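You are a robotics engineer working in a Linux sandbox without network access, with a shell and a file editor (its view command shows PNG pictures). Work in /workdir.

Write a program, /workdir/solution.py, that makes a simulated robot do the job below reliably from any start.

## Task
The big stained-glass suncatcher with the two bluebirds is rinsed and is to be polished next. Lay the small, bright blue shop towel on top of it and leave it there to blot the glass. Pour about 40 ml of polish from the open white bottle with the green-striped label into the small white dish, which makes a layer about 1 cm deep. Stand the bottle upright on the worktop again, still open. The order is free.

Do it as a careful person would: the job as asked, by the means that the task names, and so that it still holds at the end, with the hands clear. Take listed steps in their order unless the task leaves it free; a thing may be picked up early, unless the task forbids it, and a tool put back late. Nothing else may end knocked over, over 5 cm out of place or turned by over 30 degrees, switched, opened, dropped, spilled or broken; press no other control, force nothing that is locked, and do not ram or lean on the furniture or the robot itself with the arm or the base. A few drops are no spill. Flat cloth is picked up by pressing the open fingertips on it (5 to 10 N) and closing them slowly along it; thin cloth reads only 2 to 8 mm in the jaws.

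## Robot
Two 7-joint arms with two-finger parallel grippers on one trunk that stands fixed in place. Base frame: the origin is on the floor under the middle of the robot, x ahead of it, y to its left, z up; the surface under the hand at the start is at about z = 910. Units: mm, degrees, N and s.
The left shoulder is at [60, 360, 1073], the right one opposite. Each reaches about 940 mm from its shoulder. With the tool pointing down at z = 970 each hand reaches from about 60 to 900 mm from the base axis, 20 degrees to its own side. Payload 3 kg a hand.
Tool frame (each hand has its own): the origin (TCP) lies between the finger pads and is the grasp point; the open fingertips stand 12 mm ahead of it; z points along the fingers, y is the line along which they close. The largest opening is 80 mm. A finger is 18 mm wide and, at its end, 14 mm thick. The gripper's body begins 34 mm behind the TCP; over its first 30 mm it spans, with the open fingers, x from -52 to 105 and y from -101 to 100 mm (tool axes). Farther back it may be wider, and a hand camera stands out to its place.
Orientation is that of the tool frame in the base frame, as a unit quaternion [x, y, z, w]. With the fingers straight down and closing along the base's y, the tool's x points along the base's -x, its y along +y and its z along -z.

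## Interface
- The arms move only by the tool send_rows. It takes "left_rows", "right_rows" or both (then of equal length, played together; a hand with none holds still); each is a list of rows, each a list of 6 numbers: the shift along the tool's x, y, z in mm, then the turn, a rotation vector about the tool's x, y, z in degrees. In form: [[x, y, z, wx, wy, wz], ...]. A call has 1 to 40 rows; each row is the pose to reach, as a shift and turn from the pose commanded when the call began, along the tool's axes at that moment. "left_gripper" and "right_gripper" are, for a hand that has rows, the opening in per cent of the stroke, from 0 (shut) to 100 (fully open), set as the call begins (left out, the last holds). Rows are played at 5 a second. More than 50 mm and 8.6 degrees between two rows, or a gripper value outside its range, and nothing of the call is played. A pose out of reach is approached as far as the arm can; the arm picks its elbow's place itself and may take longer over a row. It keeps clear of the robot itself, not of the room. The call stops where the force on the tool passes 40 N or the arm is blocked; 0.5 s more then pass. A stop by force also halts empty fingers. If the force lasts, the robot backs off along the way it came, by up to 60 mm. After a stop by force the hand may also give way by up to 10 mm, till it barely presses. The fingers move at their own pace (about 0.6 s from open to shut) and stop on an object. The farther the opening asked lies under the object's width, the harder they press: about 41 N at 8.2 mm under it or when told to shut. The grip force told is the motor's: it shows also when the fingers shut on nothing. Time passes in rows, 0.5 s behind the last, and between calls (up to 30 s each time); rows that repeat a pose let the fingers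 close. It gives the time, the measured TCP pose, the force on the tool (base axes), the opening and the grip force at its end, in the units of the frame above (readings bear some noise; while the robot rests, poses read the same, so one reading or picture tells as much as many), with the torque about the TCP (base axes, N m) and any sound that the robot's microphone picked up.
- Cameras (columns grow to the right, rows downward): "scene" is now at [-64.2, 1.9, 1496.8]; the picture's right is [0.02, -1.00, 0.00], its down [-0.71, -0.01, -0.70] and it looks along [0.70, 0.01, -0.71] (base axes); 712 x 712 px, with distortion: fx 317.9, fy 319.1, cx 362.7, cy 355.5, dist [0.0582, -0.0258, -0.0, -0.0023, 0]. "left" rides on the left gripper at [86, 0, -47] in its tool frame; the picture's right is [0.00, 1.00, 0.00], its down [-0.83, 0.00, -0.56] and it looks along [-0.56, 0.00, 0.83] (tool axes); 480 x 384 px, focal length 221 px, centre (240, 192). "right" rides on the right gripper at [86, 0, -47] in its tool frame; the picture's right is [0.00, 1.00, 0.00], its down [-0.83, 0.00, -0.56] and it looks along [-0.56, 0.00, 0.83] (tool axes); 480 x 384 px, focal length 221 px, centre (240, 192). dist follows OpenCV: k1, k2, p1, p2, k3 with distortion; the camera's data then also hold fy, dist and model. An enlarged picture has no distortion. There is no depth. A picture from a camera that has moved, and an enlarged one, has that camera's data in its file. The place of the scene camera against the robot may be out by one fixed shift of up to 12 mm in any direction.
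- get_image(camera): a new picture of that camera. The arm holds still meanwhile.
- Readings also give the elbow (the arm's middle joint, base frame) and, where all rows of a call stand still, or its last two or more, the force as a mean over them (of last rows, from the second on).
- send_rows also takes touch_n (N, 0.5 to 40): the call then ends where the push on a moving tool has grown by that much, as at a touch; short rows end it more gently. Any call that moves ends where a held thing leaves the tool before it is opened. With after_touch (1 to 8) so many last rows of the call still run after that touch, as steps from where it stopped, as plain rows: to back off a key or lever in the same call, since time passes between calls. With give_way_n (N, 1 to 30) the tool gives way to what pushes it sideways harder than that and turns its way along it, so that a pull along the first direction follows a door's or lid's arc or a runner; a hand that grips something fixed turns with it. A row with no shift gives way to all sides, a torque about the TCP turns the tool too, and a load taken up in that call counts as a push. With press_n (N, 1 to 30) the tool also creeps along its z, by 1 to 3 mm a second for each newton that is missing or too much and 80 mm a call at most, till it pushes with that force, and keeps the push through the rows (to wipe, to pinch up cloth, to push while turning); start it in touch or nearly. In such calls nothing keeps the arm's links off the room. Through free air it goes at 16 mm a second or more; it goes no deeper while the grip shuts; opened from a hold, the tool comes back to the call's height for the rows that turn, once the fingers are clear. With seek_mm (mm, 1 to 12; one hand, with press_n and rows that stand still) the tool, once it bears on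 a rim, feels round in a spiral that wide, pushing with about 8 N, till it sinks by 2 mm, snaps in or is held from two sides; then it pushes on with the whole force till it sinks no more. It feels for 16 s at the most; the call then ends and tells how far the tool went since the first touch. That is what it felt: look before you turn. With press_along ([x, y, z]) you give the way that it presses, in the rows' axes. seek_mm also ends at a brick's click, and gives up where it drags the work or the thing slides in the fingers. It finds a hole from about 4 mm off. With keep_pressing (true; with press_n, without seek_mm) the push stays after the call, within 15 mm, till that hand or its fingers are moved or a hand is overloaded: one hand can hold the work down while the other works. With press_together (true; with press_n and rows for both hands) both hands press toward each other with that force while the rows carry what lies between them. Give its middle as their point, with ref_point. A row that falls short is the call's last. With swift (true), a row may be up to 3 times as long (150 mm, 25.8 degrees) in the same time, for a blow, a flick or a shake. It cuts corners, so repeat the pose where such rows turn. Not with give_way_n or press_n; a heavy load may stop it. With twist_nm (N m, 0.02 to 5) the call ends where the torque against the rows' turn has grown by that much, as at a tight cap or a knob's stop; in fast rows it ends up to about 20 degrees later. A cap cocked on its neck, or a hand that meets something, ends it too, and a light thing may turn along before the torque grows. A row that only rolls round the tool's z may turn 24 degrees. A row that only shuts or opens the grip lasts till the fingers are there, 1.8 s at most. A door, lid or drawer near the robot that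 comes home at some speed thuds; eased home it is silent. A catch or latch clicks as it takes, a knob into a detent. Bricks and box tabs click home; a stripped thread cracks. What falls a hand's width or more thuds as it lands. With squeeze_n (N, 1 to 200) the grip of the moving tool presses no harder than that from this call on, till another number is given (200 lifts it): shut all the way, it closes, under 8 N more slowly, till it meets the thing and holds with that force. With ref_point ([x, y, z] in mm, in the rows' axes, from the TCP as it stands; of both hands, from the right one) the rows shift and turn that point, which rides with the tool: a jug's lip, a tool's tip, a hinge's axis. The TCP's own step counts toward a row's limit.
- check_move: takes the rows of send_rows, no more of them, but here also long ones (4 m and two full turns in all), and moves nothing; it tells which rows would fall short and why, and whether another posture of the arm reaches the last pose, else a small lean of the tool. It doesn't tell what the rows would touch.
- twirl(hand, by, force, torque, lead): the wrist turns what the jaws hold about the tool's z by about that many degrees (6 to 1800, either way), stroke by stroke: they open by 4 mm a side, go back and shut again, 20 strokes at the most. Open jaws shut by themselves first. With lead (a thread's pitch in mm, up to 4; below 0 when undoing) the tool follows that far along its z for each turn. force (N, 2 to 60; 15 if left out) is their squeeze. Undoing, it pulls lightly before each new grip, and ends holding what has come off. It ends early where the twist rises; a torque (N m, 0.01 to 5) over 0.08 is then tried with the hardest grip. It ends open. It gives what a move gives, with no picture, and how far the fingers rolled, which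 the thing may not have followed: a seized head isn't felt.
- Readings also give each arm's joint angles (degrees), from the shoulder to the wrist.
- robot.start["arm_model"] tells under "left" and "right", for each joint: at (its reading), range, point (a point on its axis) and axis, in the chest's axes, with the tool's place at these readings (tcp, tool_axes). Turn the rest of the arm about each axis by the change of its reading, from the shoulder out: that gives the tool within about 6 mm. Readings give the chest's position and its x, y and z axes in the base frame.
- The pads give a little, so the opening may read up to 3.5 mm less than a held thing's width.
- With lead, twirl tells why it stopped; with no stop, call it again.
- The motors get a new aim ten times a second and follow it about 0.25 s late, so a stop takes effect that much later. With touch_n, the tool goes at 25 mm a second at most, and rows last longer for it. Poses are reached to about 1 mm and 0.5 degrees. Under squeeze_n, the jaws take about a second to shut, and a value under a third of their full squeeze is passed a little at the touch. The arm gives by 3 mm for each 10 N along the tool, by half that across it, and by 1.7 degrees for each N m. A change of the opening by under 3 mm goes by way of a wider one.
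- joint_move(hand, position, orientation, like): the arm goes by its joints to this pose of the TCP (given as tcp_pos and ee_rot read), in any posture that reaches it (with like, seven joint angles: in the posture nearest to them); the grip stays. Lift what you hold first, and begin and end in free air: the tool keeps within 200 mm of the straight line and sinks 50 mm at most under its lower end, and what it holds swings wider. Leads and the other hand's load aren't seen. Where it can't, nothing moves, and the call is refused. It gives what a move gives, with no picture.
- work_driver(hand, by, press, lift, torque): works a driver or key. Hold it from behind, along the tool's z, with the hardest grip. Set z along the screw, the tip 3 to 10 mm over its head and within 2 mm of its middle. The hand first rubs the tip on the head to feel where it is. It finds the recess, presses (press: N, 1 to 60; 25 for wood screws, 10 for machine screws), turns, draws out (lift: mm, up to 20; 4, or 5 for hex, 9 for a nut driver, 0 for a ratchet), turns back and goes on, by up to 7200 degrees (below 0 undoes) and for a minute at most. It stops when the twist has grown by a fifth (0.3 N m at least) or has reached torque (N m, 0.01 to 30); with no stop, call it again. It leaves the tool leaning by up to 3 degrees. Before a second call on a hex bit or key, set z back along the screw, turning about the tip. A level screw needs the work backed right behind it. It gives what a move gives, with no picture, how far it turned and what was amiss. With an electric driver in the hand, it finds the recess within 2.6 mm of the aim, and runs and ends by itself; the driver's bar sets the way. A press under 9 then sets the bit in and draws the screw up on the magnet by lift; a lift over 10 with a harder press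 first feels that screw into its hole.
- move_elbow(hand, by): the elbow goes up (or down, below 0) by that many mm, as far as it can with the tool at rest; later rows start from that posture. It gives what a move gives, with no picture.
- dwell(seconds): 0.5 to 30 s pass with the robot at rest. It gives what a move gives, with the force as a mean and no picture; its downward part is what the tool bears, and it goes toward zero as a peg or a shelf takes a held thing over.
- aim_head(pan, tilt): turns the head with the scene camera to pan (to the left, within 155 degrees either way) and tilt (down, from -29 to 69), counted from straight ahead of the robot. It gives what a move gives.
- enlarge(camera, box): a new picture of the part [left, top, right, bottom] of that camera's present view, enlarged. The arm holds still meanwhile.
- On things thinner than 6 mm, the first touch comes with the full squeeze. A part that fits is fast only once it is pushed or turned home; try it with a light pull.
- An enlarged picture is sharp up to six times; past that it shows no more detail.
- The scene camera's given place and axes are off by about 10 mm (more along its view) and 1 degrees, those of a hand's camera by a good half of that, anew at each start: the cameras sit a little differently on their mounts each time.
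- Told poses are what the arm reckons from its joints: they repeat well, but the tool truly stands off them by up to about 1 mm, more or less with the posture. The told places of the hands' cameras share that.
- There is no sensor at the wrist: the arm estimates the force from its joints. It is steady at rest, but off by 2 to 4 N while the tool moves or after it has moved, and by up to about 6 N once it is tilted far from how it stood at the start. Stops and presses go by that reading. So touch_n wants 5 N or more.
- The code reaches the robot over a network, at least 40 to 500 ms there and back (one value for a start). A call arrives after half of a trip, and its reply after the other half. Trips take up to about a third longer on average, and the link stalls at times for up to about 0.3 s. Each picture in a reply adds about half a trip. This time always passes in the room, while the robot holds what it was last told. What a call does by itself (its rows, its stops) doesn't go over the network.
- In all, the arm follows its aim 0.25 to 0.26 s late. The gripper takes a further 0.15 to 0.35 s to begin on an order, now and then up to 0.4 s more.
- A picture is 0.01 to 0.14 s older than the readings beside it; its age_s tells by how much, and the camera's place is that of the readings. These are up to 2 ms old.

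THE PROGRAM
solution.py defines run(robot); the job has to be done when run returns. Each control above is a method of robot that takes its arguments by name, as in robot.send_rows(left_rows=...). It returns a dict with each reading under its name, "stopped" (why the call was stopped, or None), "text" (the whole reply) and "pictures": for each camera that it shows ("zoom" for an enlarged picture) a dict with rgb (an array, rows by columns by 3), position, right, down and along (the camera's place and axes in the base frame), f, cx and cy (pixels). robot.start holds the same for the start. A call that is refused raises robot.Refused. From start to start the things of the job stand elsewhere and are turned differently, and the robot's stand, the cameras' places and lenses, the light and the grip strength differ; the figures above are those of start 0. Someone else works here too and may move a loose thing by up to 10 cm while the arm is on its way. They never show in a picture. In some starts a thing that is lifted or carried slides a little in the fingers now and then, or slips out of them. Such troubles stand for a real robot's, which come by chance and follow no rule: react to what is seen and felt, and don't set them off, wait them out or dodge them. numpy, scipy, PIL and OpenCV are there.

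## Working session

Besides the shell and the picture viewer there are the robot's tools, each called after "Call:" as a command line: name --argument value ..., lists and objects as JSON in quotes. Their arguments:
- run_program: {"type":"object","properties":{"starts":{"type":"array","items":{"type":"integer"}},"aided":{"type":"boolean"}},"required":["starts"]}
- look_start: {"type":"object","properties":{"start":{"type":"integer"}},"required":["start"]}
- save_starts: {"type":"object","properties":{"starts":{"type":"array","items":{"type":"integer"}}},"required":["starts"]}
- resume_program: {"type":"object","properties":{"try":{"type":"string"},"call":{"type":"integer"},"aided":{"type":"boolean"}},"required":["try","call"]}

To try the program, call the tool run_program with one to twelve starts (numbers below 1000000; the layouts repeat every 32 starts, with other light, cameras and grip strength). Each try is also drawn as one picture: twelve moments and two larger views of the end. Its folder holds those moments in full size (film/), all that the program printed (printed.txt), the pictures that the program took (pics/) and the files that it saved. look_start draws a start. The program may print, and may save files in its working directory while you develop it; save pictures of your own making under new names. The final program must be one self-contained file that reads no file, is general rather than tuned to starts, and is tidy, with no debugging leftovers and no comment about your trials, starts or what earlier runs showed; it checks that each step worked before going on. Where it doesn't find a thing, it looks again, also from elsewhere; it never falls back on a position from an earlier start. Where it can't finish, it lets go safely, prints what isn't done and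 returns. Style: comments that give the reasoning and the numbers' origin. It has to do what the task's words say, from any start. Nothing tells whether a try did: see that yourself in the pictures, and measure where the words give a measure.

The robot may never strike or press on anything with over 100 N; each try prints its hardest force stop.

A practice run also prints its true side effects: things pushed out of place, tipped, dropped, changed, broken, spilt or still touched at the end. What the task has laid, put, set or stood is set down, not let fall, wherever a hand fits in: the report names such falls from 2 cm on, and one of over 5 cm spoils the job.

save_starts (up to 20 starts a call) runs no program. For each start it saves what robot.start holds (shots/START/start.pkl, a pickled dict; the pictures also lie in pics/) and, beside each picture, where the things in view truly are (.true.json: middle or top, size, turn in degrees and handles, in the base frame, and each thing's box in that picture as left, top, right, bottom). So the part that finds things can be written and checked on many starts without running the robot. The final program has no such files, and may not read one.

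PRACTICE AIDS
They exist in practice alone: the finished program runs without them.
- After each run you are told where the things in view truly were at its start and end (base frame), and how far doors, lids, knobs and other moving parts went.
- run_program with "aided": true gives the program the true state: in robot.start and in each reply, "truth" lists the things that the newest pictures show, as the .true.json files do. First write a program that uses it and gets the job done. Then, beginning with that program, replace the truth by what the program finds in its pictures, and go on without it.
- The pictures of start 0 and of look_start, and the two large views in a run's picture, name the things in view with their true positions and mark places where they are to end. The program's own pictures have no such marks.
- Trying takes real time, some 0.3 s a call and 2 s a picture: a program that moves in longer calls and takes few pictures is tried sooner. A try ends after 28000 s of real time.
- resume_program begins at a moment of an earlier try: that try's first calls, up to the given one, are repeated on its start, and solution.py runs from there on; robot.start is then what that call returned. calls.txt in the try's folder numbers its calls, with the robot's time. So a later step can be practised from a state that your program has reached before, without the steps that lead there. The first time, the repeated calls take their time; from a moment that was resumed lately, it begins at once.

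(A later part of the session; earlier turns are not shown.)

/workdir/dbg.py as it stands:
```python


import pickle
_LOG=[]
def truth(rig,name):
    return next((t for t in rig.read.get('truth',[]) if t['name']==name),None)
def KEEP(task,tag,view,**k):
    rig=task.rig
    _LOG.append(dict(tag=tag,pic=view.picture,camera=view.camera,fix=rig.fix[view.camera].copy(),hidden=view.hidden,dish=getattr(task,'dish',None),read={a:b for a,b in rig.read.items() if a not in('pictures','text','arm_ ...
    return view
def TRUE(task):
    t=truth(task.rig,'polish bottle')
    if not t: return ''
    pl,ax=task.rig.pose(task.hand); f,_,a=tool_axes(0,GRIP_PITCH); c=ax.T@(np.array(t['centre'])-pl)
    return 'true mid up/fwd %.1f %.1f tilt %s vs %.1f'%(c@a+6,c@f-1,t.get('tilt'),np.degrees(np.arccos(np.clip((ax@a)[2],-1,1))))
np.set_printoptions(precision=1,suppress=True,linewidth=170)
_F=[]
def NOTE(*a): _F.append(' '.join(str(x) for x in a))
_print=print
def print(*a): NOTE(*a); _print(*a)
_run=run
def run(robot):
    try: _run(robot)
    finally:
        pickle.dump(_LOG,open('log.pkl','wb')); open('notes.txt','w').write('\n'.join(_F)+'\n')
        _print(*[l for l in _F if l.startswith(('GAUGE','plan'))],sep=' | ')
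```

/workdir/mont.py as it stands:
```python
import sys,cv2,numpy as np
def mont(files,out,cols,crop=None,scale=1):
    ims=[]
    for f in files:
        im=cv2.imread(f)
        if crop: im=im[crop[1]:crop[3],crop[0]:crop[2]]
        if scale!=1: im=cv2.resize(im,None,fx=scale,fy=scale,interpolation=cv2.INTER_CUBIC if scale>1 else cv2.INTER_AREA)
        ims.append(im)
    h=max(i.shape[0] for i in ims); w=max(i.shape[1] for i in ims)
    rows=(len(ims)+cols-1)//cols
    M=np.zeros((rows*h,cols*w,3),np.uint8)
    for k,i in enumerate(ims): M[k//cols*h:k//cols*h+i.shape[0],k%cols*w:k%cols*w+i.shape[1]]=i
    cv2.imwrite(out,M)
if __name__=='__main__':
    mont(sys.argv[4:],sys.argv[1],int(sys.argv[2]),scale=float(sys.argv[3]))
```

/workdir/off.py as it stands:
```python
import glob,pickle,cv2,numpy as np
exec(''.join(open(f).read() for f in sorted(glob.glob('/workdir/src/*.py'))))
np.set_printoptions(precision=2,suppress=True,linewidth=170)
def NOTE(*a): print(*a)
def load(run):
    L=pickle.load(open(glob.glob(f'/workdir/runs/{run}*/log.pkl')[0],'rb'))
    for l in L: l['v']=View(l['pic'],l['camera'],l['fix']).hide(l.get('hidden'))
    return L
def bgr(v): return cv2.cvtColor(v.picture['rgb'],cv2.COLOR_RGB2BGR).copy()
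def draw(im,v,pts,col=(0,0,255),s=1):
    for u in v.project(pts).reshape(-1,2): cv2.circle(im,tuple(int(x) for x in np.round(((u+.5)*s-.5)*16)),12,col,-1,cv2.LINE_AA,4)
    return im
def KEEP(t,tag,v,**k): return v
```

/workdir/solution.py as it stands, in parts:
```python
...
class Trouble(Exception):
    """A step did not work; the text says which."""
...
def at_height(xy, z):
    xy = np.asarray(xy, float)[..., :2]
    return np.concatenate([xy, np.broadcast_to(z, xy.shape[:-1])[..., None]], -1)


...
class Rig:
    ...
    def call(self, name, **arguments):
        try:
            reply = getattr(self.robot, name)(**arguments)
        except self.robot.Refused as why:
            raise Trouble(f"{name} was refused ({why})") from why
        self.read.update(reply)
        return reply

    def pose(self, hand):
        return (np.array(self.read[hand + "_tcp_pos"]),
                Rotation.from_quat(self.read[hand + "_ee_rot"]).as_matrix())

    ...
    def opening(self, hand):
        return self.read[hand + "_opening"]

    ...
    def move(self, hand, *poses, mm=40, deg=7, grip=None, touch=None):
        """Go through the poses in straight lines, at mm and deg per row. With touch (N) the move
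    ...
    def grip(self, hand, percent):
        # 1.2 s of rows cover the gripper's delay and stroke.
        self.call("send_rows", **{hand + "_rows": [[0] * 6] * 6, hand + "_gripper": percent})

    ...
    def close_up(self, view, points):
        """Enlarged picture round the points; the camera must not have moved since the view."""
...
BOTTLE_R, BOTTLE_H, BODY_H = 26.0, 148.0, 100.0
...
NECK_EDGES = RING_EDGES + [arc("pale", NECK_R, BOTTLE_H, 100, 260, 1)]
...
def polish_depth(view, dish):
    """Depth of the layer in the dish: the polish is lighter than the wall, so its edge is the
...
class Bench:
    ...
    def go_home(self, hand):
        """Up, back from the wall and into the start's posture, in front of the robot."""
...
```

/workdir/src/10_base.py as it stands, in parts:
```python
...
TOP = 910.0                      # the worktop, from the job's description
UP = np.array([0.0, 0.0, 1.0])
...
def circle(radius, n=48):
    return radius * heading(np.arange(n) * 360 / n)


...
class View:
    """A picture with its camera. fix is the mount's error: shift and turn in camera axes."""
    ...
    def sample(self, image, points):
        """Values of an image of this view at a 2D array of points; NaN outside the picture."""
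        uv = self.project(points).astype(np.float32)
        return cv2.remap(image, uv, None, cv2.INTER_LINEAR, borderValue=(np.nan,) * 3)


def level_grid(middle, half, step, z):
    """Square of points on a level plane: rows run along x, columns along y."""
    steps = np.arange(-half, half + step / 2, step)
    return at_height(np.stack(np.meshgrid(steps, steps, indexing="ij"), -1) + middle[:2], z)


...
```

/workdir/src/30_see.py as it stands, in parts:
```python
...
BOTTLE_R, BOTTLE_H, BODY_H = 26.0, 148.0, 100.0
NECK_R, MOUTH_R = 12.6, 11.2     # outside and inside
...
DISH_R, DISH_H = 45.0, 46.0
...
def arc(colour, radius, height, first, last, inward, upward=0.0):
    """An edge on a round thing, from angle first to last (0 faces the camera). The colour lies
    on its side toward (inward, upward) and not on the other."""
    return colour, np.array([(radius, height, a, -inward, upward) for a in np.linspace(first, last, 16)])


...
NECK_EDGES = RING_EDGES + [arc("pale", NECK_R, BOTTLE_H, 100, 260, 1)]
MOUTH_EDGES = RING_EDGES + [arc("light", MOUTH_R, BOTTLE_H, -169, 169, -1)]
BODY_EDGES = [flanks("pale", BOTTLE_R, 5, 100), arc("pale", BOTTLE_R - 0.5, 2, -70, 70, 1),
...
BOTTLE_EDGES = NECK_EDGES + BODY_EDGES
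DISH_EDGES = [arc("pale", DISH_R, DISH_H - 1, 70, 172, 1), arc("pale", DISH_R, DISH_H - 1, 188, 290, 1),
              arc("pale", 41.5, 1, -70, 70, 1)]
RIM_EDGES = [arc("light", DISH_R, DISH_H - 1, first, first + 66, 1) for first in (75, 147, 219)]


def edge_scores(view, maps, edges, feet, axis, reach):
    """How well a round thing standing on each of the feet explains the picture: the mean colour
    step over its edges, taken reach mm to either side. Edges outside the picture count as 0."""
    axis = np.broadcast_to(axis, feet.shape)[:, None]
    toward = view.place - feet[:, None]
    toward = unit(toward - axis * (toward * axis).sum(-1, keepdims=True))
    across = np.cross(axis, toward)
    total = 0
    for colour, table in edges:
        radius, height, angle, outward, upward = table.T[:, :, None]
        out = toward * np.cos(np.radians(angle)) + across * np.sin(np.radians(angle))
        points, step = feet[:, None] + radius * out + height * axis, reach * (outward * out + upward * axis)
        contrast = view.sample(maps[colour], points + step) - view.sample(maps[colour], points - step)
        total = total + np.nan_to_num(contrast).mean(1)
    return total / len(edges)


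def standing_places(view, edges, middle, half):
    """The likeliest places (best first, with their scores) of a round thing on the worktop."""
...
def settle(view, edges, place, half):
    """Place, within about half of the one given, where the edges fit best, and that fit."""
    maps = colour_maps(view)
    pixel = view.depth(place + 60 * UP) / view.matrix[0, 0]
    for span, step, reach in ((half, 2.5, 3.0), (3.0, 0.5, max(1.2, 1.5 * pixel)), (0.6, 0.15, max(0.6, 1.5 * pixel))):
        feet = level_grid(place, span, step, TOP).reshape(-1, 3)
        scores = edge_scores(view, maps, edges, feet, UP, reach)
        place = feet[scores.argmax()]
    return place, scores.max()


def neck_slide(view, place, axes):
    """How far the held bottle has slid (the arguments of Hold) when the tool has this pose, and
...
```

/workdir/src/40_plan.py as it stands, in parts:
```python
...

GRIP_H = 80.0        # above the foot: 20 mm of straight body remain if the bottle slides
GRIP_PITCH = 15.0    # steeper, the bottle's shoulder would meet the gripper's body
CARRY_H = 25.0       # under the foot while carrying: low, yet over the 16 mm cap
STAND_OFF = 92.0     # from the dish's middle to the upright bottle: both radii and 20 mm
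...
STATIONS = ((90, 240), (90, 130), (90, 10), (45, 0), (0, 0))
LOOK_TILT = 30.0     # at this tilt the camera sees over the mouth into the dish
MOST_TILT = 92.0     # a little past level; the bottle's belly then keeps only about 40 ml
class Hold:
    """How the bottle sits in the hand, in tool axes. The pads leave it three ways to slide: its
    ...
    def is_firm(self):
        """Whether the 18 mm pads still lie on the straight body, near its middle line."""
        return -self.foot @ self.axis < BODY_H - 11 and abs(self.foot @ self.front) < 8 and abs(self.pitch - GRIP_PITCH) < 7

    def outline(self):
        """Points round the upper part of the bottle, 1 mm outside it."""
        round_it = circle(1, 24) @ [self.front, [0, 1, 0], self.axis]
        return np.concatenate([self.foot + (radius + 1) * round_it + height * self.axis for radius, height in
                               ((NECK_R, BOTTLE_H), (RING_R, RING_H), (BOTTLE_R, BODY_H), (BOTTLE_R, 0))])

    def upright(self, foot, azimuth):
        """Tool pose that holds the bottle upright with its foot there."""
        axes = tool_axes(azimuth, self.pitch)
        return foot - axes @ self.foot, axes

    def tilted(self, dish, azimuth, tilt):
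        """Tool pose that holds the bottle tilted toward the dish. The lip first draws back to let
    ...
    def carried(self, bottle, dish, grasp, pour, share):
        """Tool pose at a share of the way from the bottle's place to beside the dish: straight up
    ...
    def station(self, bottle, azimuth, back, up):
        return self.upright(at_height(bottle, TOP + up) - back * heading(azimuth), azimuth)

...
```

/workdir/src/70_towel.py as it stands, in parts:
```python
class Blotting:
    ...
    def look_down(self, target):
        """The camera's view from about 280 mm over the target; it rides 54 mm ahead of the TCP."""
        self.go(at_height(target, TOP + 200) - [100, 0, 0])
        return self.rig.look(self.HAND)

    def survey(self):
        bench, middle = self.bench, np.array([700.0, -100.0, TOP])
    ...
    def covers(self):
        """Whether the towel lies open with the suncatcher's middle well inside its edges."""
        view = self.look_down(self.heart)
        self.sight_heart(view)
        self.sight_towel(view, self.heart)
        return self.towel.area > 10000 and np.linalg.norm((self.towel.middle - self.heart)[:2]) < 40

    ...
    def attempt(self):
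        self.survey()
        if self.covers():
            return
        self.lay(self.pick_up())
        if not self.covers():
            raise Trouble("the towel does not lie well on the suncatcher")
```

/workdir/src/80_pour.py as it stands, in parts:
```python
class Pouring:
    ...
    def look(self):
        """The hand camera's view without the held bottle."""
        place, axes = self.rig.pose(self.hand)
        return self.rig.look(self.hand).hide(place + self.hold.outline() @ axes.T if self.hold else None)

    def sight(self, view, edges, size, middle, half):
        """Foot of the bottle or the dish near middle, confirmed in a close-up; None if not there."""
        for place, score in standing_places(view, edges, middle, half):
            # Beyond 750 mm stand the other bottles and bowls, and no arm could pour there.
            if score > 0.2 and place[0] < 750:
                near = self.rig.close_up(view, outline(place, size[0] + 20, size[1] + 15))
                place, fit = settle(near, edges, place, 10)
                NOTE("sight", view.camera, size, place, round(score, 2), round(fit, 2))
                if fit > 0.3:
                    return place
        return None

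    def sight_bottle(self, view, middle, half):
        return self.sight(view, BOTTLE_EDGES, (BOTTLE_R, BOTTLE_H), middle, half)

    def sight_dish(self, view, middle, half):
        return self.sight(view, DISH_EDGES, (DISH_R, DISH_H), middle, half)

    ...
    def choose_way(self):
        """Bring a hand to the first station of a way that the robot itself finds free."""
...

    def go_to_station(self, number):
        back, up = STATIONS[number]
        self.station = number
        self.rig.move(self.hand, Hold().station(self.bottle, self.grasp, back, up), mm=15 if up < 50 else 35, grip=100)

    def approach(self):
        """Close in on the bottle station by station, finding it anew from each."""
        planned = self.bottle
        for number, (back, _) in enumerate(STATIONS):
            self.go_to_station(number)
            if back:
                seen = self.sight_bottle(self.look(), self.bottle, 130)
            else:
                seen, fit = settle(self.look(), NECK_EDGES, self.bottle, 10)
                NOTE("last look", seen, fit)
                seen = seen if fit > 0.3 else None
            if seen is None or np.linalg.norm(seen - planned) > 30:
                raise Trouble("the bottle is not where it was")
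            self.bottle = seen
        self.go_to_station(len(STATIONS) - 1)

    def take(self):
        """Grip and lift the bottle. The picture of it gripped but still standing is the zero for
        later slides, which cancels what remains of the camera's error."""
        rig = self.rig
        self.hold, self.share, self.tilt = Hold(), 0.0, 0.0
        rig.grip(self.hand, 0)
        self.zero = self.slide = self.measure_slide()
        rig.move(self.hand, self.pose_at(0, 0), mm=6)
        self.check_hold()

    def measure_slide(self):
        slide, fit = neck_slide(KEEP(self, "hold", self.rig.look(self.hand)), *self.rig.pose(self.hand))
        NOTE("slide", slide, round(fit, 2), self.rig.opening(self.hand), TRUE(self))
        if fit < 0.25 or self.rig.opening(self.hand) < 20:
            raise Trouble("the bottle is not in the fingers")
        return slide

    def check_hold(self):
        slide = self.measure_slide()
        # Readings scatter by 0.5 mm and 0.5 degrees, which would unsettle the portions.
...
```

```bash
cd /workdir; grep -v "Laying" runs/017_start9/notes.txt | cut -c1-130; echo; grep -v "Laying" runs/017_start6/notes.txt | grep -v "sight right (26\|sight scene\|heart\|plan" | cut -c1-130; ls runs/017_start9/pics | grep png | head -14 | tr '\n' ' '
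```

```text
heart [ 702.4 -233.3  925. ]
heart [ 702.3 -233.4  925. ]
heart [ 702.3 -233.5  925. ]
heart [ 702.3 -233.   925. ]
heart [ 701.9 -233.4  925. ]
sight scene (26.0, 148.0) [492.4 251.8 910. ] 0.29 0.39
sight scene (45.0, 46.0) [465.6 366.4 910. ] 0.63 0.5
plan 1.03 left 120.0 120.0 [-107.5  -50.   114.2   64.5  -23.9  134.9  -74. ]
sight left (26.0, 148.0) [493.  252.5 910. ] 0.29 0.42
sight left (26.0, 148.0) [493.1 252.5 910. ] 0.34 0.43
sight left (26.0, 148.0) [493.3 252.8 910. ] 0.4 0.34
sight left (26.0, 148.0) [493.8 252.6 910. ] 0.34 0.34
last look [493.  252.9 910. ] 0.5920381
slide [ 0.6 -0.8  0.7] 0.82 51.2 true mid up/fwd 0.4 -0.3 tilt 0 vs 0.2
slide [ 0.5 -1.1  0.7] 0.82 51.2 true mid up/fwd 0.4 -0.3 tilt 0 vs 0.2
sight scene (45.0, 46.0) [363.8 492.6 910. ] 0.25 0.1
sight scene (45.0, 46.0) [552.6 495.4 910. ] 0.21 0.13
sight scene (45.0, 46.0) [506.6 447.8 910. ] 0.2 0.1
slide [ 0.7 -0.8  0.7] 0.82 51.2 true mid up/fwd 0.7 -0.4 tilt 0 vs 0.3
slide [ 0.6 -0.7  0.6] 0.84 51.2 true mid up/fwd 0.2 -0.6 tilt 30 vs 30.1
sight left (45.0, 46.0) [467.  369.6 910. ] 0.43 0.34
depth 221 8.3 0.23
GAUGE 2.8 [467.1 368.9 910. ] 1.01
slide [ 0.  -0.7  0.6] 0.79 51.2 true mid up/fwd 0.4 -1.1 tilt 70 vs 70.0
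tilt 80.0
slide [ 0.6 -0.5  0.6] 0.74 51.2 true mid up/fwd 0.5 -0.2 tilt 30 vs 30.1
sight left (45.0, 46.0) [467.5 369.6 910. ] 0.43 0.32
depth 221 4.8 0.11
GAUGE 0.0 [467.1 369.2 910. ] 1.06
slide [ 0.7 -0.4 -1. ] 0.8 51.2 true mid up/fwd 0.2 -0.7 tilt 74 vs 74.0
tilt 84.0
slide [ 0.4 -0.8 -2. ] 0.75 51.2 true mid up/fwd 0.1 -0.3 tilt 31 vs 31.6
sight left (45.0, 46.0) [467.  369.4 910. ] 0.43 0.33
depth 221 13.0 0.35
GAUGE 21.6 [467.1 368.9 910. ] 1.05
slide [ 0.8 -0.4 -0.9] 0.81 51.2 true mid up/fwd 0.7 -0.7 tilt 78 vs 78.3
tilt 86.68923076923076
slide [ 0.6 -0.8 -2.2] 0.7 51.2 true mid up/fwd -0.1 -0.2 tilt 32 vs 31.9
sight left (45.0, 46.0) [467.  369.8 910. ] 0.45 0.33
depth 221 16.2 0.31
GAUGE 34.4 [467.1 369.5 910. ] 1.07
slide [ 1.  -0.4  0.2] 0.85 51.2 true mid up/fwd 0.8 -0.7 tilt 79 vs 78.9
tilt 87.5076923076923
slide [ 0.4 -0.5 -1.8] 0.71 51.2 true mid up/fwd -0.1 -0.3 tilt 32 vs 31.9
sight left (45.0, 46.0) [467.5 369.1 910. ] 0.43 0.32
depth 221 18.4 0.33
GAUGE 43.2 [467.1 368.8 910. ] 1.05
slide [-0.2 -0.9  0.3] 0.8 51.2 true mid up/fwd 0.0 -0.1 tilt 1 vs 1.8
slide [ 0.4 -0.8  0.5] 0.8 51.2 true mid up/fwd -0.1 -0.5 tilt 1 vs 1.2
down [494.2 251.2 990.2] [0.6, 1.5, 4.7] true mid up/fwd -0.2 -0.1 tilt 1 vs 1.5

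last look [472.3 107.  910. ] 0.7102813
slide [ 0.  -0.7  0.4] 0.83 51.0 true mid up/fwd -0.1 0.6 tilt 0 vs 0.1
slide [-0.2 -0.6  0.4] 0.83 51.0 true mid up/fwd 0.1 0.3 tilt 0 vs 0.1
slide [ 0.2 -0.9  0.5] 0.84 51.0 true mid up/fwd 0.3 0.2 tilt 1 vs 0.4
slide [-0.4 -0.5  0.5] 0.89 51.0 true mid up/fwd 0.5 0.2 tilt 30 vs 30.1
sight right (45.0, 46.0) [350.2 243.1 910. ] 0.25 0.13
Pouring the polish: the dish is not in sight.
slide [-0.2 -0.6  0.6] 0.83 51.0 true mid up/fwd -0.3 0.2 tilt 0 vs 0.2
slide [-0.1 -0.2  0.5] 0.83 51.0 true mid up/fwd -0.6 0.6 tilt 1 vs 0.3
down [471.9 105.9 990. ] [-1.2, -0.4, 5.4] true mid up/fwd -0.0 0.4 tilt 0 vs 0.2
last look [472.8 106.6 910. ] 0.6993901
slide [-0.4 -0.5  0.3] 0.81 51.0 true mid up/fwd -0.6 1.1 tilt 0 vs 0.5
slide [-0.5 -0.4  0.4] 0.81 51.0 true mid up/fwd -0.7 0.5 tilt 1 vs 0.2
slide [-26.   -8.7   0.8] 0.68 50.2 true mid up/fwd -25.8 -7.8 tilt 0 vs 0.1
Pouring the polish: the bottle has slid in the fingers.
slide [-26.   -8.6   0.7] 0.68 50.2 true mid up/fwd -25.8 -7.8 tilt 0 vs 0.1
Putting the bottle back: the bottle has slid in the fingers
slide [-25.9  -8.5   0.8] 0.64 50.2 true mid up/fwd -25.4 -7.6 tilt 1 vs 0.6
Putting the bottle back: the bottle has slid in the fingers
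down [ 469.3  113.2 1015.9] [0.8, 2.2, 4.4] true mid up/fwd -25.8 -8.0 tilt 0 vs 0.6
last look [472.9 107.1 910. ] 0.7243689
slide [0.1 0.2 0.8] 0.75 50.4 true mid up/fwd -0.1 0.9 tilt 1 vs 0.2
slide [-0.3  0.3  0.7] 0.75 50.4 true mid up/fwd 0.1 1.0 tilt 1 vs 0.1
slide [ 0.3 -0.1  0.6] 0.75 50.4 true mid up/fwd 0.4 0.4 tilt 1 vs 0.1
slide [-0.1 -0.1  0.5] 0.8 50.4 true mid up/fwd 0.0 0.5 tilt 30 vs 29.9
sight right (45.0, 46.0) [349.3 243.1 910. ] 0.25 0.11
Pouring the polish: the dish is not in sight.
slide [0.3 0.2 0.8] 0.76 50.4 true mid up/fwd 0.0 0.8 tilt 1 vs 0.3
slide [0.6 0.2 0.7] 0.75 50.4 true mid up/fwd 1.2 1.2 tilt 1 vs 0.2
down [472.4 105.4 990.2] [0.1, 0.5, 6.5] true mid up/fwd -0.2 0.6 tilt 1 vs 0.2
last look [471.9 106.3 910. ] 0.72633153
slide [-0.1  0.5  0.4] 0.79 50.4 true mid up/fwd -0.2 1.1 tilt 0 vs 0.2
slide [-0.3  0.1  0.6] 0.8 50.4 true mid up/fwd 0.4 0.5 tilt 0 vs 0.1
slide [0.  0.8 0.7] 0.79 49.9 true mid up/fwd 0.2 2.1 tilt 1 vs 0.6
slide [-0.4  0.9  0.3] 0.81 49.9 true mid up/fwd -0.2 2.0 tilt 30 vs 30.4
sight right (45.0, 46.0) [349.8 243.1 910. ] 0.24 0.11
Pouring the polish: the dish is not in sight.
slide [0.2 0.5 0.6] 0.79 49.9 true mid up/fwd 0.5 1.8 tilt 0 vs 0.1
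slide [-0.2  1.6  0.5] 0.81 49.9 true mid up/fwd -0.0 2.3 tilt 0 vs 0.0
down [472.6 104.8 990.1] [0.8, 0.2, 5.9] true mid up/fwd -0.1 2.2 tilt 0 vs 0.0
last look [472.8 107.5 910. ] 0.72621316
slide [ 0.3 -1.   0.2] 0.82 50.2 true mid up/fwd 0.2 0.1 tilt 1 vs 0.3
slide [-25.5  -0.7   1.1] 0.63 49.9 true mid up/fwd -25.3 0.0 tilt 1 vs 0.2
Pouring the polish: the bottle has slid in the fingers.
slide [-25.5  -0.7   1. ] 0.63 49.9 true mid up/fwd -25.3 0.0 tilt 1 vs 0.2
Putting the bottle back: the bottle has slid in the fingers
down [ 474.8  104.9 1015.7] [-0.2, 1.1, 3.0] true mid up/fwd -25.7 -0.2 tilt 1 vs 0.9
NOT DONE: Pouring the polish.
000_left.png 000_right.png 000_scene.png 007_scene.png 008_zoom.png 011_right.png 013_right.png 016_right.png 018_right.png 021_scene.png 022_scene.png 027_right.png 033_scene.png 038_right.png 
```

```bash
cd /workdir; python3 -c "
from off import *
ims=[]
for r in ('017_start9','017_start6'):
    for l in load(r):
        if l['tag']=='near' or (l['tag']=='gauge' and (r[-1]=='6' or not ims)): ims.append(bgr(l['v']))
ims=ims[:9]
while len(ims)<9: ims.append(ims[0]*0)
cv2.imwrite('v/a.png',np.vstack([np.hstack(ims[k:k+3]) for k in (0,3,6)]))
"
```

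```text
(no output)
```

View /workdir/v/a.png

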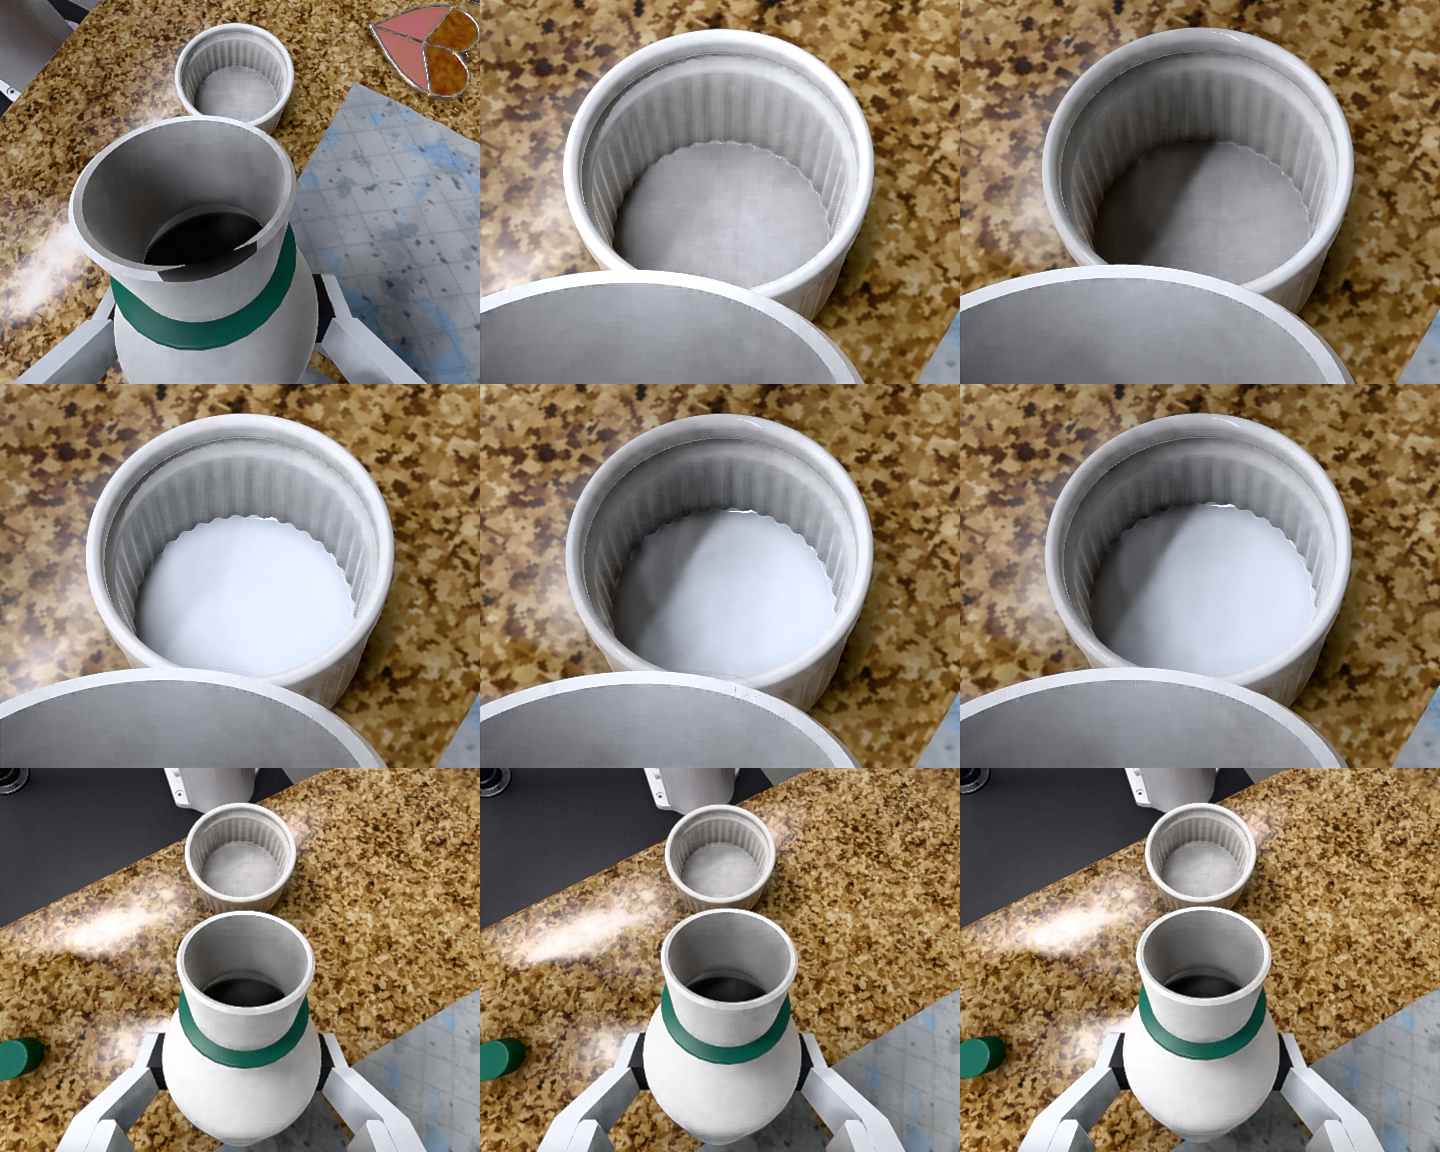

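```bash
cd /workdir; python3 mont.py v/a.png 2 1 runs/017_start9/pics/027_right.png runs/017_start6/pics/027_right.png; cat > t12.py <<'E'
from off import *
import json
for r in ('017_start9','017_start6'):
    for l in load(r):
        if l['tag']=='gauge':
            v=l['v']; g=v.sample(v.rgb,level_grid(l['dish'],120,2,TOP)).reshape(-1,3); g=g[np.isfinite(g[:,0])]
            d=v.sample(v.rgb,(l['dish']+circle(43)+46*UP)[None])[0]
            print(r,np.median(g,0),np.percentile((g[:,2]+6)/(g[:,0]+6),[10,50,75]),np.nanmedian(d,0),l['fix']); break
for s in range(32):
    st=pickle.load(open(f'shots/{s}/start.pkl','rb')); o=[]
    for c in ('scene','left','right'):
        im=st['pictures'][c]['rgb'].reshape(-1,3).astype(float)+6
        m=(im[:,0]>1.15*im[:,1])&(im[:,1]>1.15*im[:,2]); o.append((round(m.mean(),2),np.median(im[m],0),round(np.median(im[m,2]/im[m,0]),2)))
    if s%2: print(s,*[' '.join(map(str,x)) for x in o],sep=' | ')
E
python3 t12.py
```

```text
017_start9 [139.66 124.39  97.17] [0.38 0.69 1.03] [224.74 224.6  231.84] [ 6.09  1.65  9.73 -0.03 -0.04  0.63]
017_start6 [152.94 129.54 100.56] [0.42 0.84 0.99] [249.51 246.82 247.  ] [ 0.03  0.21 -4.29 -0.41  0.14 -0.11]
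1 | 0.3 [87. 50. 24.] 0.37 | 0.56 [117.  83.  40.] 0.4 | 0.39 [100.  70.  29.] 0.43
3 | 0.33 [88. 51. 24.] 0.37 | 0.56 [123.  86.  42.] 0.4 | 0.37 [90. 61. 21.] 0.42
5 | 0.28 [82. 48. 23.] 0.4 | 0.61 [146. 103.  52.] 0.4 | 0.39 [95. 67. 26.] 0.44
7 | 0.29 [87. 51. 28.] 0.38 | 0.48 [111.  84.  42.] 0.44 | 0.34 [105.  76.  37.] 0.45
9 | 0.33 [79. 43. 21.] 0.33 | 0.54 [119.  88.  45.] 0.44 | 0.37 [117.  85.  40.] 0.45
11 | 0.34 [80. 44. 23.] 0.37 | 0.51 [112.  78.  38.] 0.41 | 0.3 [130.  97.  54.] 0.46
13 | 0.37 [85. 48. 24.] 0.35 | 0.61 [109.  75.  36.] 0.39 | 0.35 [106.  79.  37.] 0.45
15 | 0.38 [89. 47. 25.] 0.35 | 0.58 [129.  95.  48.] 0.43 | 0.41 [128.  92.  42.] 0.44
17 | 0.35 [88. 46. 23.] 0.35 | 0.57 [145. 108.  59.] 0.43 | 0.39 [124.  93.  47.] 0.46
19 | 0.32 [96. 59. 29.] 0.37 | 0.57 [124.  90.  47.] 0.41 | 0.37 [35. 25. 11.] 0.38
21 | 0.34 [86. 46. 23.] 0.36 | 0.51 [119.  89.  44.] 0.42 | 0.38 [113.  78.  31.] 0.42
23 | 0.37 [95. 55. 28.] 0.34 | 0.64 [126.  91.  44.] 0.39 | 0.39 [97. 65. 23.] 0.41
25 | 0.34 [78. 45. 20.] 0.39 | 0.48 [98. 65. 21.] 0.36 | 0.43 [125.  89.  41.] 0.43
27 | 0.28 [98. 62. 29.] 0.39 | 0.57 [117.  86.  43.] 0.4 | 0.41 [121.  86.  41.] 0.42
29 | 0.31 [85. 51. 28.] 0.39 | 0.41 [103.  76.  31.] 0.43 | 0.34 [139. 106.  60.] 0.48
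31 | 0.34 [92. 58. 29.] 0.38 | 0.54 [122.  89.  44.] 0.42 | 0.43 [124.  88.  43.] 0.44
```

View /workdir/v/a.png

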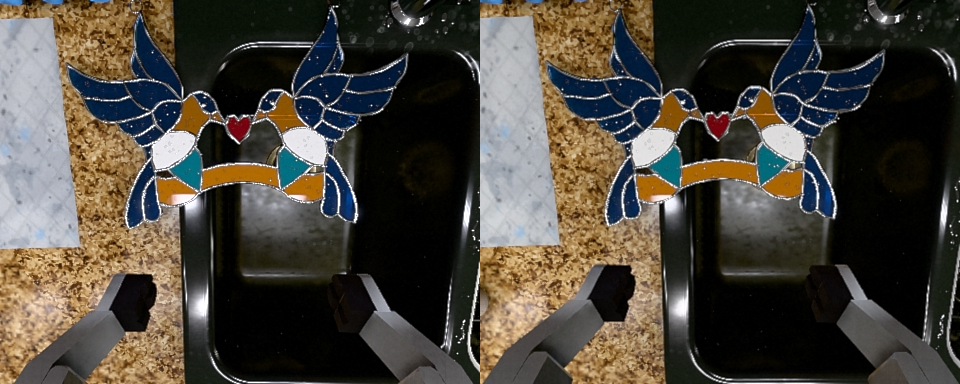

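```bash
cd /workdir; cat t5.py; python3 - <<'E'
s=open('src/30_see.py').read()
s=s.replace("""        total = total + np.nan_to_num(contrast).mean(1)
""","""        total = total + np.tanh(2 * np.nan_to_num(contrast)).mean(1)
""")
s=s.replace("""    step over its edges, taken reach mm to either side. Edges outside the picture count as 0.\"\"\"""","""    step over its edges, taken reach mm to either side. No point counts for more than 1, so a
    few strong edges cannot outvote the rest; points that are out of sight count as 0.\"\"\"""")
s=s.replace("""DISH_EDGES = [arc("pale", DISH_R, DISH_H - 1, 70, 172, 1), arc("pale", DISH_R, DISH_H - 1, 188, 290, 1),
              arc("pale", 41.5, 1, -70, 70, 1)]
RIM_EDGES = [arc("light", DISH_R, DISH_H - 1, first, first + 66, 1) for first in (75, 147, 219)]
""","""RIM_EDGES = [arc("light", DISH_R, DISH_H - 1, first, first + 70, 1) for first in (70, 145, 220)]
DISH_EDGES = RIM_EDGES + [arc("pale", DISH_R, DISH_H - 1, 70, 290, 1), arc("pale", 41.5, 1, -70, 70, 1)]
""")
s=s.replace("""    for span, step, reach in ((half, 2.5, 3.0), (3.0, 0.5, max(1.2, 1.5 * pixel)), (0.6, 0.15, max(0.6, 1.5 * pixel))):
        feet = level_grid(place, span, step, TOP).reshape(-1, 3)
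        scores = edge_scores(view, maps, edges, feet, UP, reach)
        place = feet[scores.argmax()]
    return place, scores.max()
""","""    fits = []
    for span, step, reach in ((half, 2.0, 3.0), (3.0, 0.5, 1.5), (1.0, 0.2, 0.5)):
        feet = level_grid(place, span, step, TOP).reshape(-1, 3)
        scores = edge_scores(view, maps, edges, feet, UP, max(reach, 1.2 * pixel))
        place = feet[scores.argmax()]
        fits.append(scores.max())
    return place, fits[1]
""")
s=s.replace("""arc("light", MOUTH_R, BOTTLE_H, -169, 169, -1)]""","""arc("light", MOUTH_R, BOTTLE_H, 60, 300, -1)]""")
open('src/30_see.py','w').write(s)
E
cat > t13.py <<'E'
from off import *
import json
for r in ('017_start9','017_start6'):
    for l in load(r):
        v=l['v']
        if l['tag']=='gauge': print(r,[(p[:2]-l['dish'][:2],round(float(s),2)) for p,s in standing_places(v,DISH_EDGES,l['dish'],130)[:2]],settle(v,DISH_EDGES,l['dish'],10))
        if l['tag']=='near': print('   near',settle(v,DISH_EDGES,l['dish'],10),settle(v,RIM_EDGES,l['dish'],10))
        if l['tag']=='hold' and r[-1]=='9':
            q=l['read']; print('hold',*neck_slide(v,np.array(q['left_tcp_pos']),Rotation.from_quat(q['left_ee_rot']).as_matrix()))
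for s in range(32):
    st=pickle.load(open(f'shots/{s}/start.pkl','rb')); T={t['name']:t for t in json.load(open(f'shots/{s}/pics/000_scene.true.json'))['things']}
    v=View(st['pictures']['scene'],'scene'); o=[]
    for n,E in (('polish bottle',BOTTLE_EDGES),('polish dish',DISH_EDGES)):
        c=[(int(np.linalg.norm(p[:2]-T[n]['centre'][:2])),round(float(sc),2)) for p,sc in standing_places(v,E,np.array([450,300,910.]),550) if p[0]<750]
        o.append(c[:3])
    print(s,*o)
E
python3 t13.py
```

```text
for f in ('10_base','30_see'): exec(open(f'src/{f}.py').read())
import pickle,json,time
np.set_printoptions(precision=0,suppress=True,linewidth=150)
for s in range(32):
    st=pickle.load(open(f'shots/{s}/start.pkl','rb')); T={t['name']:np.array(t.get('centre',[0,0,0])) for t in json.load(open(f'shots/{s}/pics/000_scene.true.json'))['things']}
    v=View(st['pictures']['scene'],'scene'); t0=time.time(); out=f'{s:2d}'
    for n,E in (('polish bottle',BODY_EDGES),('polish dish',DISH_EDGES)):
        c=standing_places(v,E,np.array([500,300.]),550)
        out+=f' | {(c[0][0]-T[n])[:2]} {c[0][1]:.2f} 2nd {c[1][0][:2]} {c[1][1]:.2f}'
    t=find_towel(v,np.array([700,0.]),600,920); h=find_heart(v,np.array([700,0.]),600,924)
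    print(out,'|',t and f"{(t.middle-T['shop towel'])[:2]} {t.area:.0f} {t.azimuth:.0f}",'|',None if h is None else (h-T['bluebird suncatcher'])[:2])
print(time.time()-t0)
hold [ 0.61 -0.78  0.7 ] 0.8273849487304688
hold [ 0.4  -1.    0.07] 0.8301240801811218
hold [ 0.71 -0.72 -0.04] 0.8315821290016174
hold [ 0.58 -0.66 -0.09] 0.8271843791007996
017_start9 [(array([0., 0.]), 0.66), (array([125.,   0.]), 0.38)] (array([466.55, 369.6 , 910.  ]), np.float32(0.6706358))
   near (array([467.05, 369.1 , 910.  ]), np.float32(0.6981374)) (array([467.05, 368.8 , 910.  ]), np.float32(0.91576797))
hold [ 0.04 -0.7   0.64] 0.8502952456474304
hold [ 0.64 -0.49  0.32] 0.7987176775932312
017_start9 [(array([-5.,  0.]), 0.67), (array([120.,   0.]), 0.36)] (array([466.55, 369.85, 910.  ]), np.float32(0.62185013))
   near (array([467.15, 369.15, 910.  ]), np.float32(0.6554948)) (array([467.15, 368.95, 910.  ]), np.float32(0.88888353))
hold [ 0.7  -0.4  -0.09] 0.8572947978973389
hold [ 0.34 -0.79 -0.03] 0.8363601565361023
017_start9 [(array([-5.,  0.]), 0.68), (array([125.,  -5.]), 0.33)] (array([466.95, 369.45, 910.  ]), np.float32(0.65969217))
   near (array([467.25, 368.85, 910.  ]), np.float32(0.6899382)) (array([467.25, 368.75, 910.  ]), np.float32(0.9187959))
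hold [ 0.81 -0.43  0.33] 0.863147497177124
hold [ 0.64 -0.91  0.65] 0.7943494915962219
017_start9 [(array([-5.,  0.]), 0.68), (array([120.,   0.]), 0.38)] (array([466.55, 369.85, 910.  ]), np.float32(0.62697995))
   near (array([467.15, 369.25, 910.  ]), np.float32(0.664297)) (array([467.15, 369.15, 910.  ]), np.float32(0.8908965))
hold [ 0.97 -0.43  0.28] 0.8601765632629395
hold [ 0.43 -0.53  0.59] 0.7985358238220215
017_start9 [(array([-5.,  0.]), 0.66), (array([115.,  -5.]), 0.34)] (array([466.8, 369.4, 910. ]), np.float32(0.6196152))
   near (array([467.2, 368.8, 910. ]), np.float32(0.6553438)) (array([467.1, 368.7, 910. ]), np.float32(0.8834691))
hold [-0.16 -0.85  0.49] 0.8671376705169678
hold [ 0.38 -0.77  0.91] 0.867685854434967
017_start6 [(array([-5.,  0.]), 0.58), (array([ 25., -95.]), 0.35)] (array([347.9 , 244.45, 910.  ]), np.float32(0.5788238))
017_start6 [(array([-5.,  0.]), 0.59), (array([ 25., -95.]), 0.33)] (array([347.4 , 244.45, 910.  ]), np.float32(0.5740714))
017_start6 [(array([-5.,  0.]), 0.58), (array([ 25., -95.]), 0.36)] (array([347.7 , 244.45, 910.  ]), np.float32(0.5740615))
0 [(25, 0.46), (527, 0.26)] [(18, 0.85), (434, 0.55)]
1 [(14, 0.57)] [(27, 0.89), (379, 0.54), (541, 0.53)]
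2 [(21, 0.62)] [(25, 0.94)]
3 [(21, 0.55)] [(19, 0.93), (534, 0.56)]
4 [(12, 0.64), (54, 0.25), (317, 0.24)] [(19, 0.92), (776, 0.55), (868, 0.52)]
5 [(5, 0.54), (385, 0.25)] [(11, 0.91), (499, 0.6)]
6 [(19, 0.42)] [(15, 0.97), (478, 0.53)]
7 [(12, 0.63), (48, 0.24)] [(13, 0.94), (627, 0.59)]
8 [(21, 0.58)] [(19, 0.8), (431, 0.59), (531, 0.53)]
9 [(27, 0.37), (451, 0.24)] [(24, 0.78), (589, 0.57), (519, 0.55)]
10 [(12, 0.51), (245, 0.26)] [(5, 0.95)]
11 [(28, 0.48), (306, 0.26)] [(21, 0.87), (435, 0.57), (535, 0.54)]
12 [(10, 0.66), (45, 0.24)] [(7, 0.75), (478, 0.54)]
13 [(14, 0.43), (52, 0.18)] [(26, 0.84), (596, 0.53)]
14 [(12, 0.52), (46, 0.24)] [(21, 0.89), (646, 0.59)]
15 [(14, 0.61), (49, 0.24)] [(14, 0.94), (504, 0.57)]
16 [(4, 0.42)] [(1, 0.96), (510, 0.57)]
17 [(20, 0.46), (47, 0.24)] [(18, 0.92), (612, 0.54), (336, 0.53)]
18 [(31, 0.33)] [(25, 0.66), (601, 0.57), (526, 0.55)]
19 [(37, 0.41), (32, 0.24)] [(21, 0.78), (612, 0.54)]
20 [(5, 0.59), (328, 0.23)] [(15, 0.94)]
21 [(17, 0.53), (240, 0.26)] [(17, 0.8), (537, 0.58)]
22 [(5, 0.46), (365, 0.25)] [(7, 0.95)]
23 [(17, 0.41), (388, 0.2)] [(15, 0.94), (595, 0.51)]
24 [(5, 0.32)] [(5, 0.93), (648, 0.59)]
25 [(15, 0.38)] [(12, 0.95), (426, 0.58)]
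26 [(13, 0.66), (45, 0.24)] [(8, 0.94)]
27 [(10, 0.61), (47, 0.25)] [(12, 0.94), (743, 0.61)]
28 [(8, 0.64)] [(2, 0.82), (573, 0.62)]
29 [(6, 0.43), (58, 0.28)] [(5, 0.85), (338, 0.54)]
30 [(15, 0.62)] [(18, 0.96), (377, 0.57)]
31 [(11, 0.39), (59, 0.23)] [(11, 0.97)]
```

```bash
cd /workdir; python3 - <<'E'
s=open('src/40_plan.py').read()
s=s.replace("GRIP_H = 80.0        # above the foot: 20 mm of straight body remain if the bottle slides","GRIP_H = 83.0        # above the foot: on the straight body, with the camera clear of the mouth")
s=s.replace("CARRY_H = 25.0 ","CARRY_H = 24.0 ")
s=s.replace("-self.foot @ self.axis < BODY_H - 11 and","-self.foot @ self.axis < BODY_H - 9 and")
open('src/40_plan.py','w').write(s)

s=open('src/70_towel.py').read()
s=s.replace("""        if self.covers():
            return
""","""        if np.linalg.norm(self.towel.middle - self.heart) < 60 and self.covers():
            return
""")
s=s.replace("""        return self.rig.look(self.HAND)

    def survey""","""        return KEEP(self, "towel", self.rig.look(self.HAND))

    def survey""")
open('src/70_towel.py','w').write(s)

s=open('src/80_pour.py').read()
s=s.replace("""                if fit > 0.3:
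                    return place""","""                KEEP(self, "sight", near, size=size, place=place, fit=fit, score=score)
                if fit > 0.45:
                    return place""")
a=s.index("    def go_to_station(")
s=s[:a]+'''    def go_to_station(self, number):
        back, up = STATIONS[number]
        self.station = number
        self.rig.move(self.hand, Hold().station(self.bottle, self.grasp, back, up), mm=15 if up < 50 else 35, grip=100)

    def approach(self):
        """Close in on the bottle station by station, finding it anew from each."""
        planned = self.bottle
        for number in range(len(STATIONS) - 1):
            self.go_to_station(number)
            seen = self.sight_bottle(self.look(), self.bottle, 130)
            if seen is None or np.linalg.norm(seen - planned) > 30:
                raise Trouble("the bottle is not where it was")
            self.bottle = seen
        self.go_to_station(len(STATIONS) - 1)

    def take(self, foot):
        """With the open fingers round the bottle: centre them, grip and lift. The picture of it
        gripped but still standing is the zero for slides; that cancels the camera's last error."""
        rig, hand = self.rig, self.hand
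        foot, fit = settle(self.look(), NECK_EDGES, foot, 10)
        NOTE("last look", foot, fit)
        if fit < 0.4:
            raise Trouble("the bottle is not between the fingers")
        rig.move(hand, Hold().upright(foot, self.azimuth()), mm=5)
        rig.grip(hand, 0)
        self.zero = self.slide = self.measure_slide()
        self.hold = Hold()
        rig.move(hand, self.pose_at(self.share, 0), mm=6)

    def measure_slide(self):
        slide, fit = neck_slide(KEEP(self, "hold", self.rig.look(self.hand)), *self.rig.pose(self.hand))
        NOTE("slide", slide, round(fit, 2), self.rig.opening(self.hand), TRUE(self))
        if fit < 0.35 or self.rig.opening(self.hand) < 20:
            self.hold = None
            raise Trouble("the bottle is not in the fingers")
        return slide

    def holds_firmly(self):
        """Bring the hold up to date, and tell whether it is good to go on with."""
        slide = self.measure_slide()
        # Readings scatter by 0.5 mm and 0.5 degrees, which would unsettle the portions.
        if np.abs(slide - self.slide).max() > 1.5:
            self.slide, self.hold = slide, Hold(*(slide - self.zero))
        return self.hold.is_firm()

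    def stand(self):
        """Lower the upright bottle where it is and open, if the worktop is felt at the right height.
        Returns the foot's place; None if the bottle is still held."""
        rig, hand, azimuth = self.rig, self.hand, self.azimuth()
        place, axes = rig.pose(hand)
        foot = place + axes @ self.hold.foot
        rig.move(hand, self.hold.upright(foot, azimuth), deg=2)
        # The force reading drifts as the arm moves, so an early touch counts only if it repeats.
        for _ in range(3):
            touched = rig.move(hand, self.hold.upright(at_height(foot, TOP - 6), azimuth), mm=2.5, touch=7)
            place, axes = rig.pose(hand)
            gap = (place + axes @ self.hold.foot)[2] - TOP
            NOTE("down", touched, round(gap, 1), rig.read[hand + "_wrist_force"], TRUE(self))
            if touched and gap < 2:
                rig.grip(hand, 100)
                self.hold = None
                return at_height(foot, TOP)
            if not touched:
                break
        rig.move(hand, self.pose_at(self.share, 0), mm=6)
        return None

    def secure(self):
        """If the upright bottle has slid too far, stand it down and grip it anew."""
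        for _ in range(4):
            if self.holds_firmly():
                return
            print("The bottle slid in the fingers; gripping it anew.")
            foot = self.stand()
            if foot is None:
                return
            self.rig.move(self.hand, Hold().upright(foot, self.azimuth()), mm=6)
            self.take(foot)

    # ---- carrying and pouring

    def azimuth(self):
        return self.grasp + self.share * (self.pour - self.grasp)

    def pose_at(self, share, tilt):
        if tilt > 0:
            return self.hold.tilted(self.dish, self.pour, tilt)
        return self.hold.carried(self.bottle, self.dish, self.grasp, self.pour, np.array(share))

    def carry_to(self, goal):
        """In legs of about 70 mm, so that a bottle that has slipped is not dragged far."""
        places = [self.pose_at(share, 0)[0] for share in np.linspace(self.share, goal, 9)]
        legs = int(np.linalg.norm(np.diff(places, axis=0), axis=1).sum() / 70) + 1
        for share in np.linspace(self.share, goal, legs + 1)[1:]:
            self.secure()
            seen = self.sight_dish(self.rig.look("scene"), self.dish, 130) if goal else None
            if seen is not None:                     # the arm may hide it; it is found for sure later
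                self.follow_dish(seen)
            shares, self.share = np.linspace(self.share, share, 4)[1:], share
            self.rig.move(self.hand, *[self.pose_at(s, 0) for s in shares], mm=12, deg=4)

    def tilt_to(self, tilt, step=3.0):
        tilts = np.linspace(self.tilt, tilt, int(abs(tilt - self.tilt) / step) + 2)[1:]
        self.tilt = tilt
        self.rig.move(self.hand, *[self.pose_at(1, t) for t in tilts], mm=15)

    def follow_dish(self, seen):
        if np.linalg.norm(seen - self.dish) > 30:
            raise Trouble("the dish is not where it was")
        self.dish = seen

    def gauge(self):
        """Draw back, find the dish exactly, and read how many ml it holds."""
        self.tilt_to(LOOK_TILT)
        self.rig.call("dwell", seconds=2.0)          # for the ripples to die
        if not self.holds_firmly():
            self.tilt_to(0)
            self.secure()
            self.tilt_to(LOOK_TILT)
        view = KEEP(self, "gauge", self.look())
        seen = self.sight_dish(view, self.dish, 130)
        if seen is None:
            raise Trouble("the dish is not in sight")
        near = KEEP(self, "near", self.rig.close_up(view, outline(seen, DISH_R + 8, DISH_H)))
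        seen, fit = settle(near, RIM_EDGES, seen, 4)
        self.follow_dish(seen)
        self.poured = max(polish_depth(near, seen), 0) * self.ML_PER_MM
        NOTE("GAUGE", round(self.poured, 1))

    def dose(self):
        """At a given tilt the flow ends by itself once the level inside has sunk to the neck, so
        each portion is set by its tilt: short of what is missing, and 4 degrees more at most."""
        self.gauge()
        while self.poured < self.WANTED - 3:
            if self.next_tilt > MOST_TILT:
                raise Trouble(f"the bottle gives no more; the dish holds about {self.poured:.0f} ml")
            self.tilt_to(self.next_tilt - 10)
            if not self.holds_firmly():
                raise Trouble("the bottle has slid in the fingers")
            self.tilt_to(self.next_tilt, step=0.7)   # slowly, or the polish would slop out
            self.rig.call("dwell", seconds=8.0)
            NOTE("GAUGE at", round(self.next_tilt, 1))
            self.gauge()
            self.next_tilt += np.clip(0.95 * (self.WANTED - self.poured) / self.ML_PER_DEGREE, 0.3, 4)

    # ---- putting it back

    def put_back(self):
        """Stand the bottle where it stood; if the worktop is not felt there, further along its way."""
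        if self.tilt > 0:
            self.tilt_to(0)
        for share in (0.0, 0.5, 1.0):
            if share != self.share:
                self.carry_to(share)
            self.holds_firmly()
            foot = self.stand()
            if foot is not None:
                self.bottle, self.grasp, self.share = foot, self.azimuth(), 0.0
                return
        raise Trouble("no place was found to stand the bottle")

    def withdraw(self):
        if self.hold:
            self.put_back()
        if self.station is not None:
            for number in range(self.station, 0, -1):
                self.go_to_station(number - 1)
            self.station = None
        if self.hand:
            self.bench.go_home(self.hand)

    def attempt(self):
        self.survey()
        self.choose_way()
        self.approach()
        self.share = self.tilt = 0.0
        self.take(self.bottle)
        self.carry_to(1.0)
        self.secure()
        self.dose()
'''
open('src/80_pour.py','w').write(s)
s=open('dbg.py').read()
s=s.replace("""_print(*[l for l in _F if l.startswith(('GAUGE','plan'))],sep=' | ')""","""_print(*[l[:28].replace('GAUGE ','') for l in _F if l.startswith(('GAUGE','plan'))],sep=' | ')""")
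open('dbg.py','w').write(s)
E
cat src/*.py dbg.py > solution.py; python3 -c "import solution"
```

```text
(no output)
```

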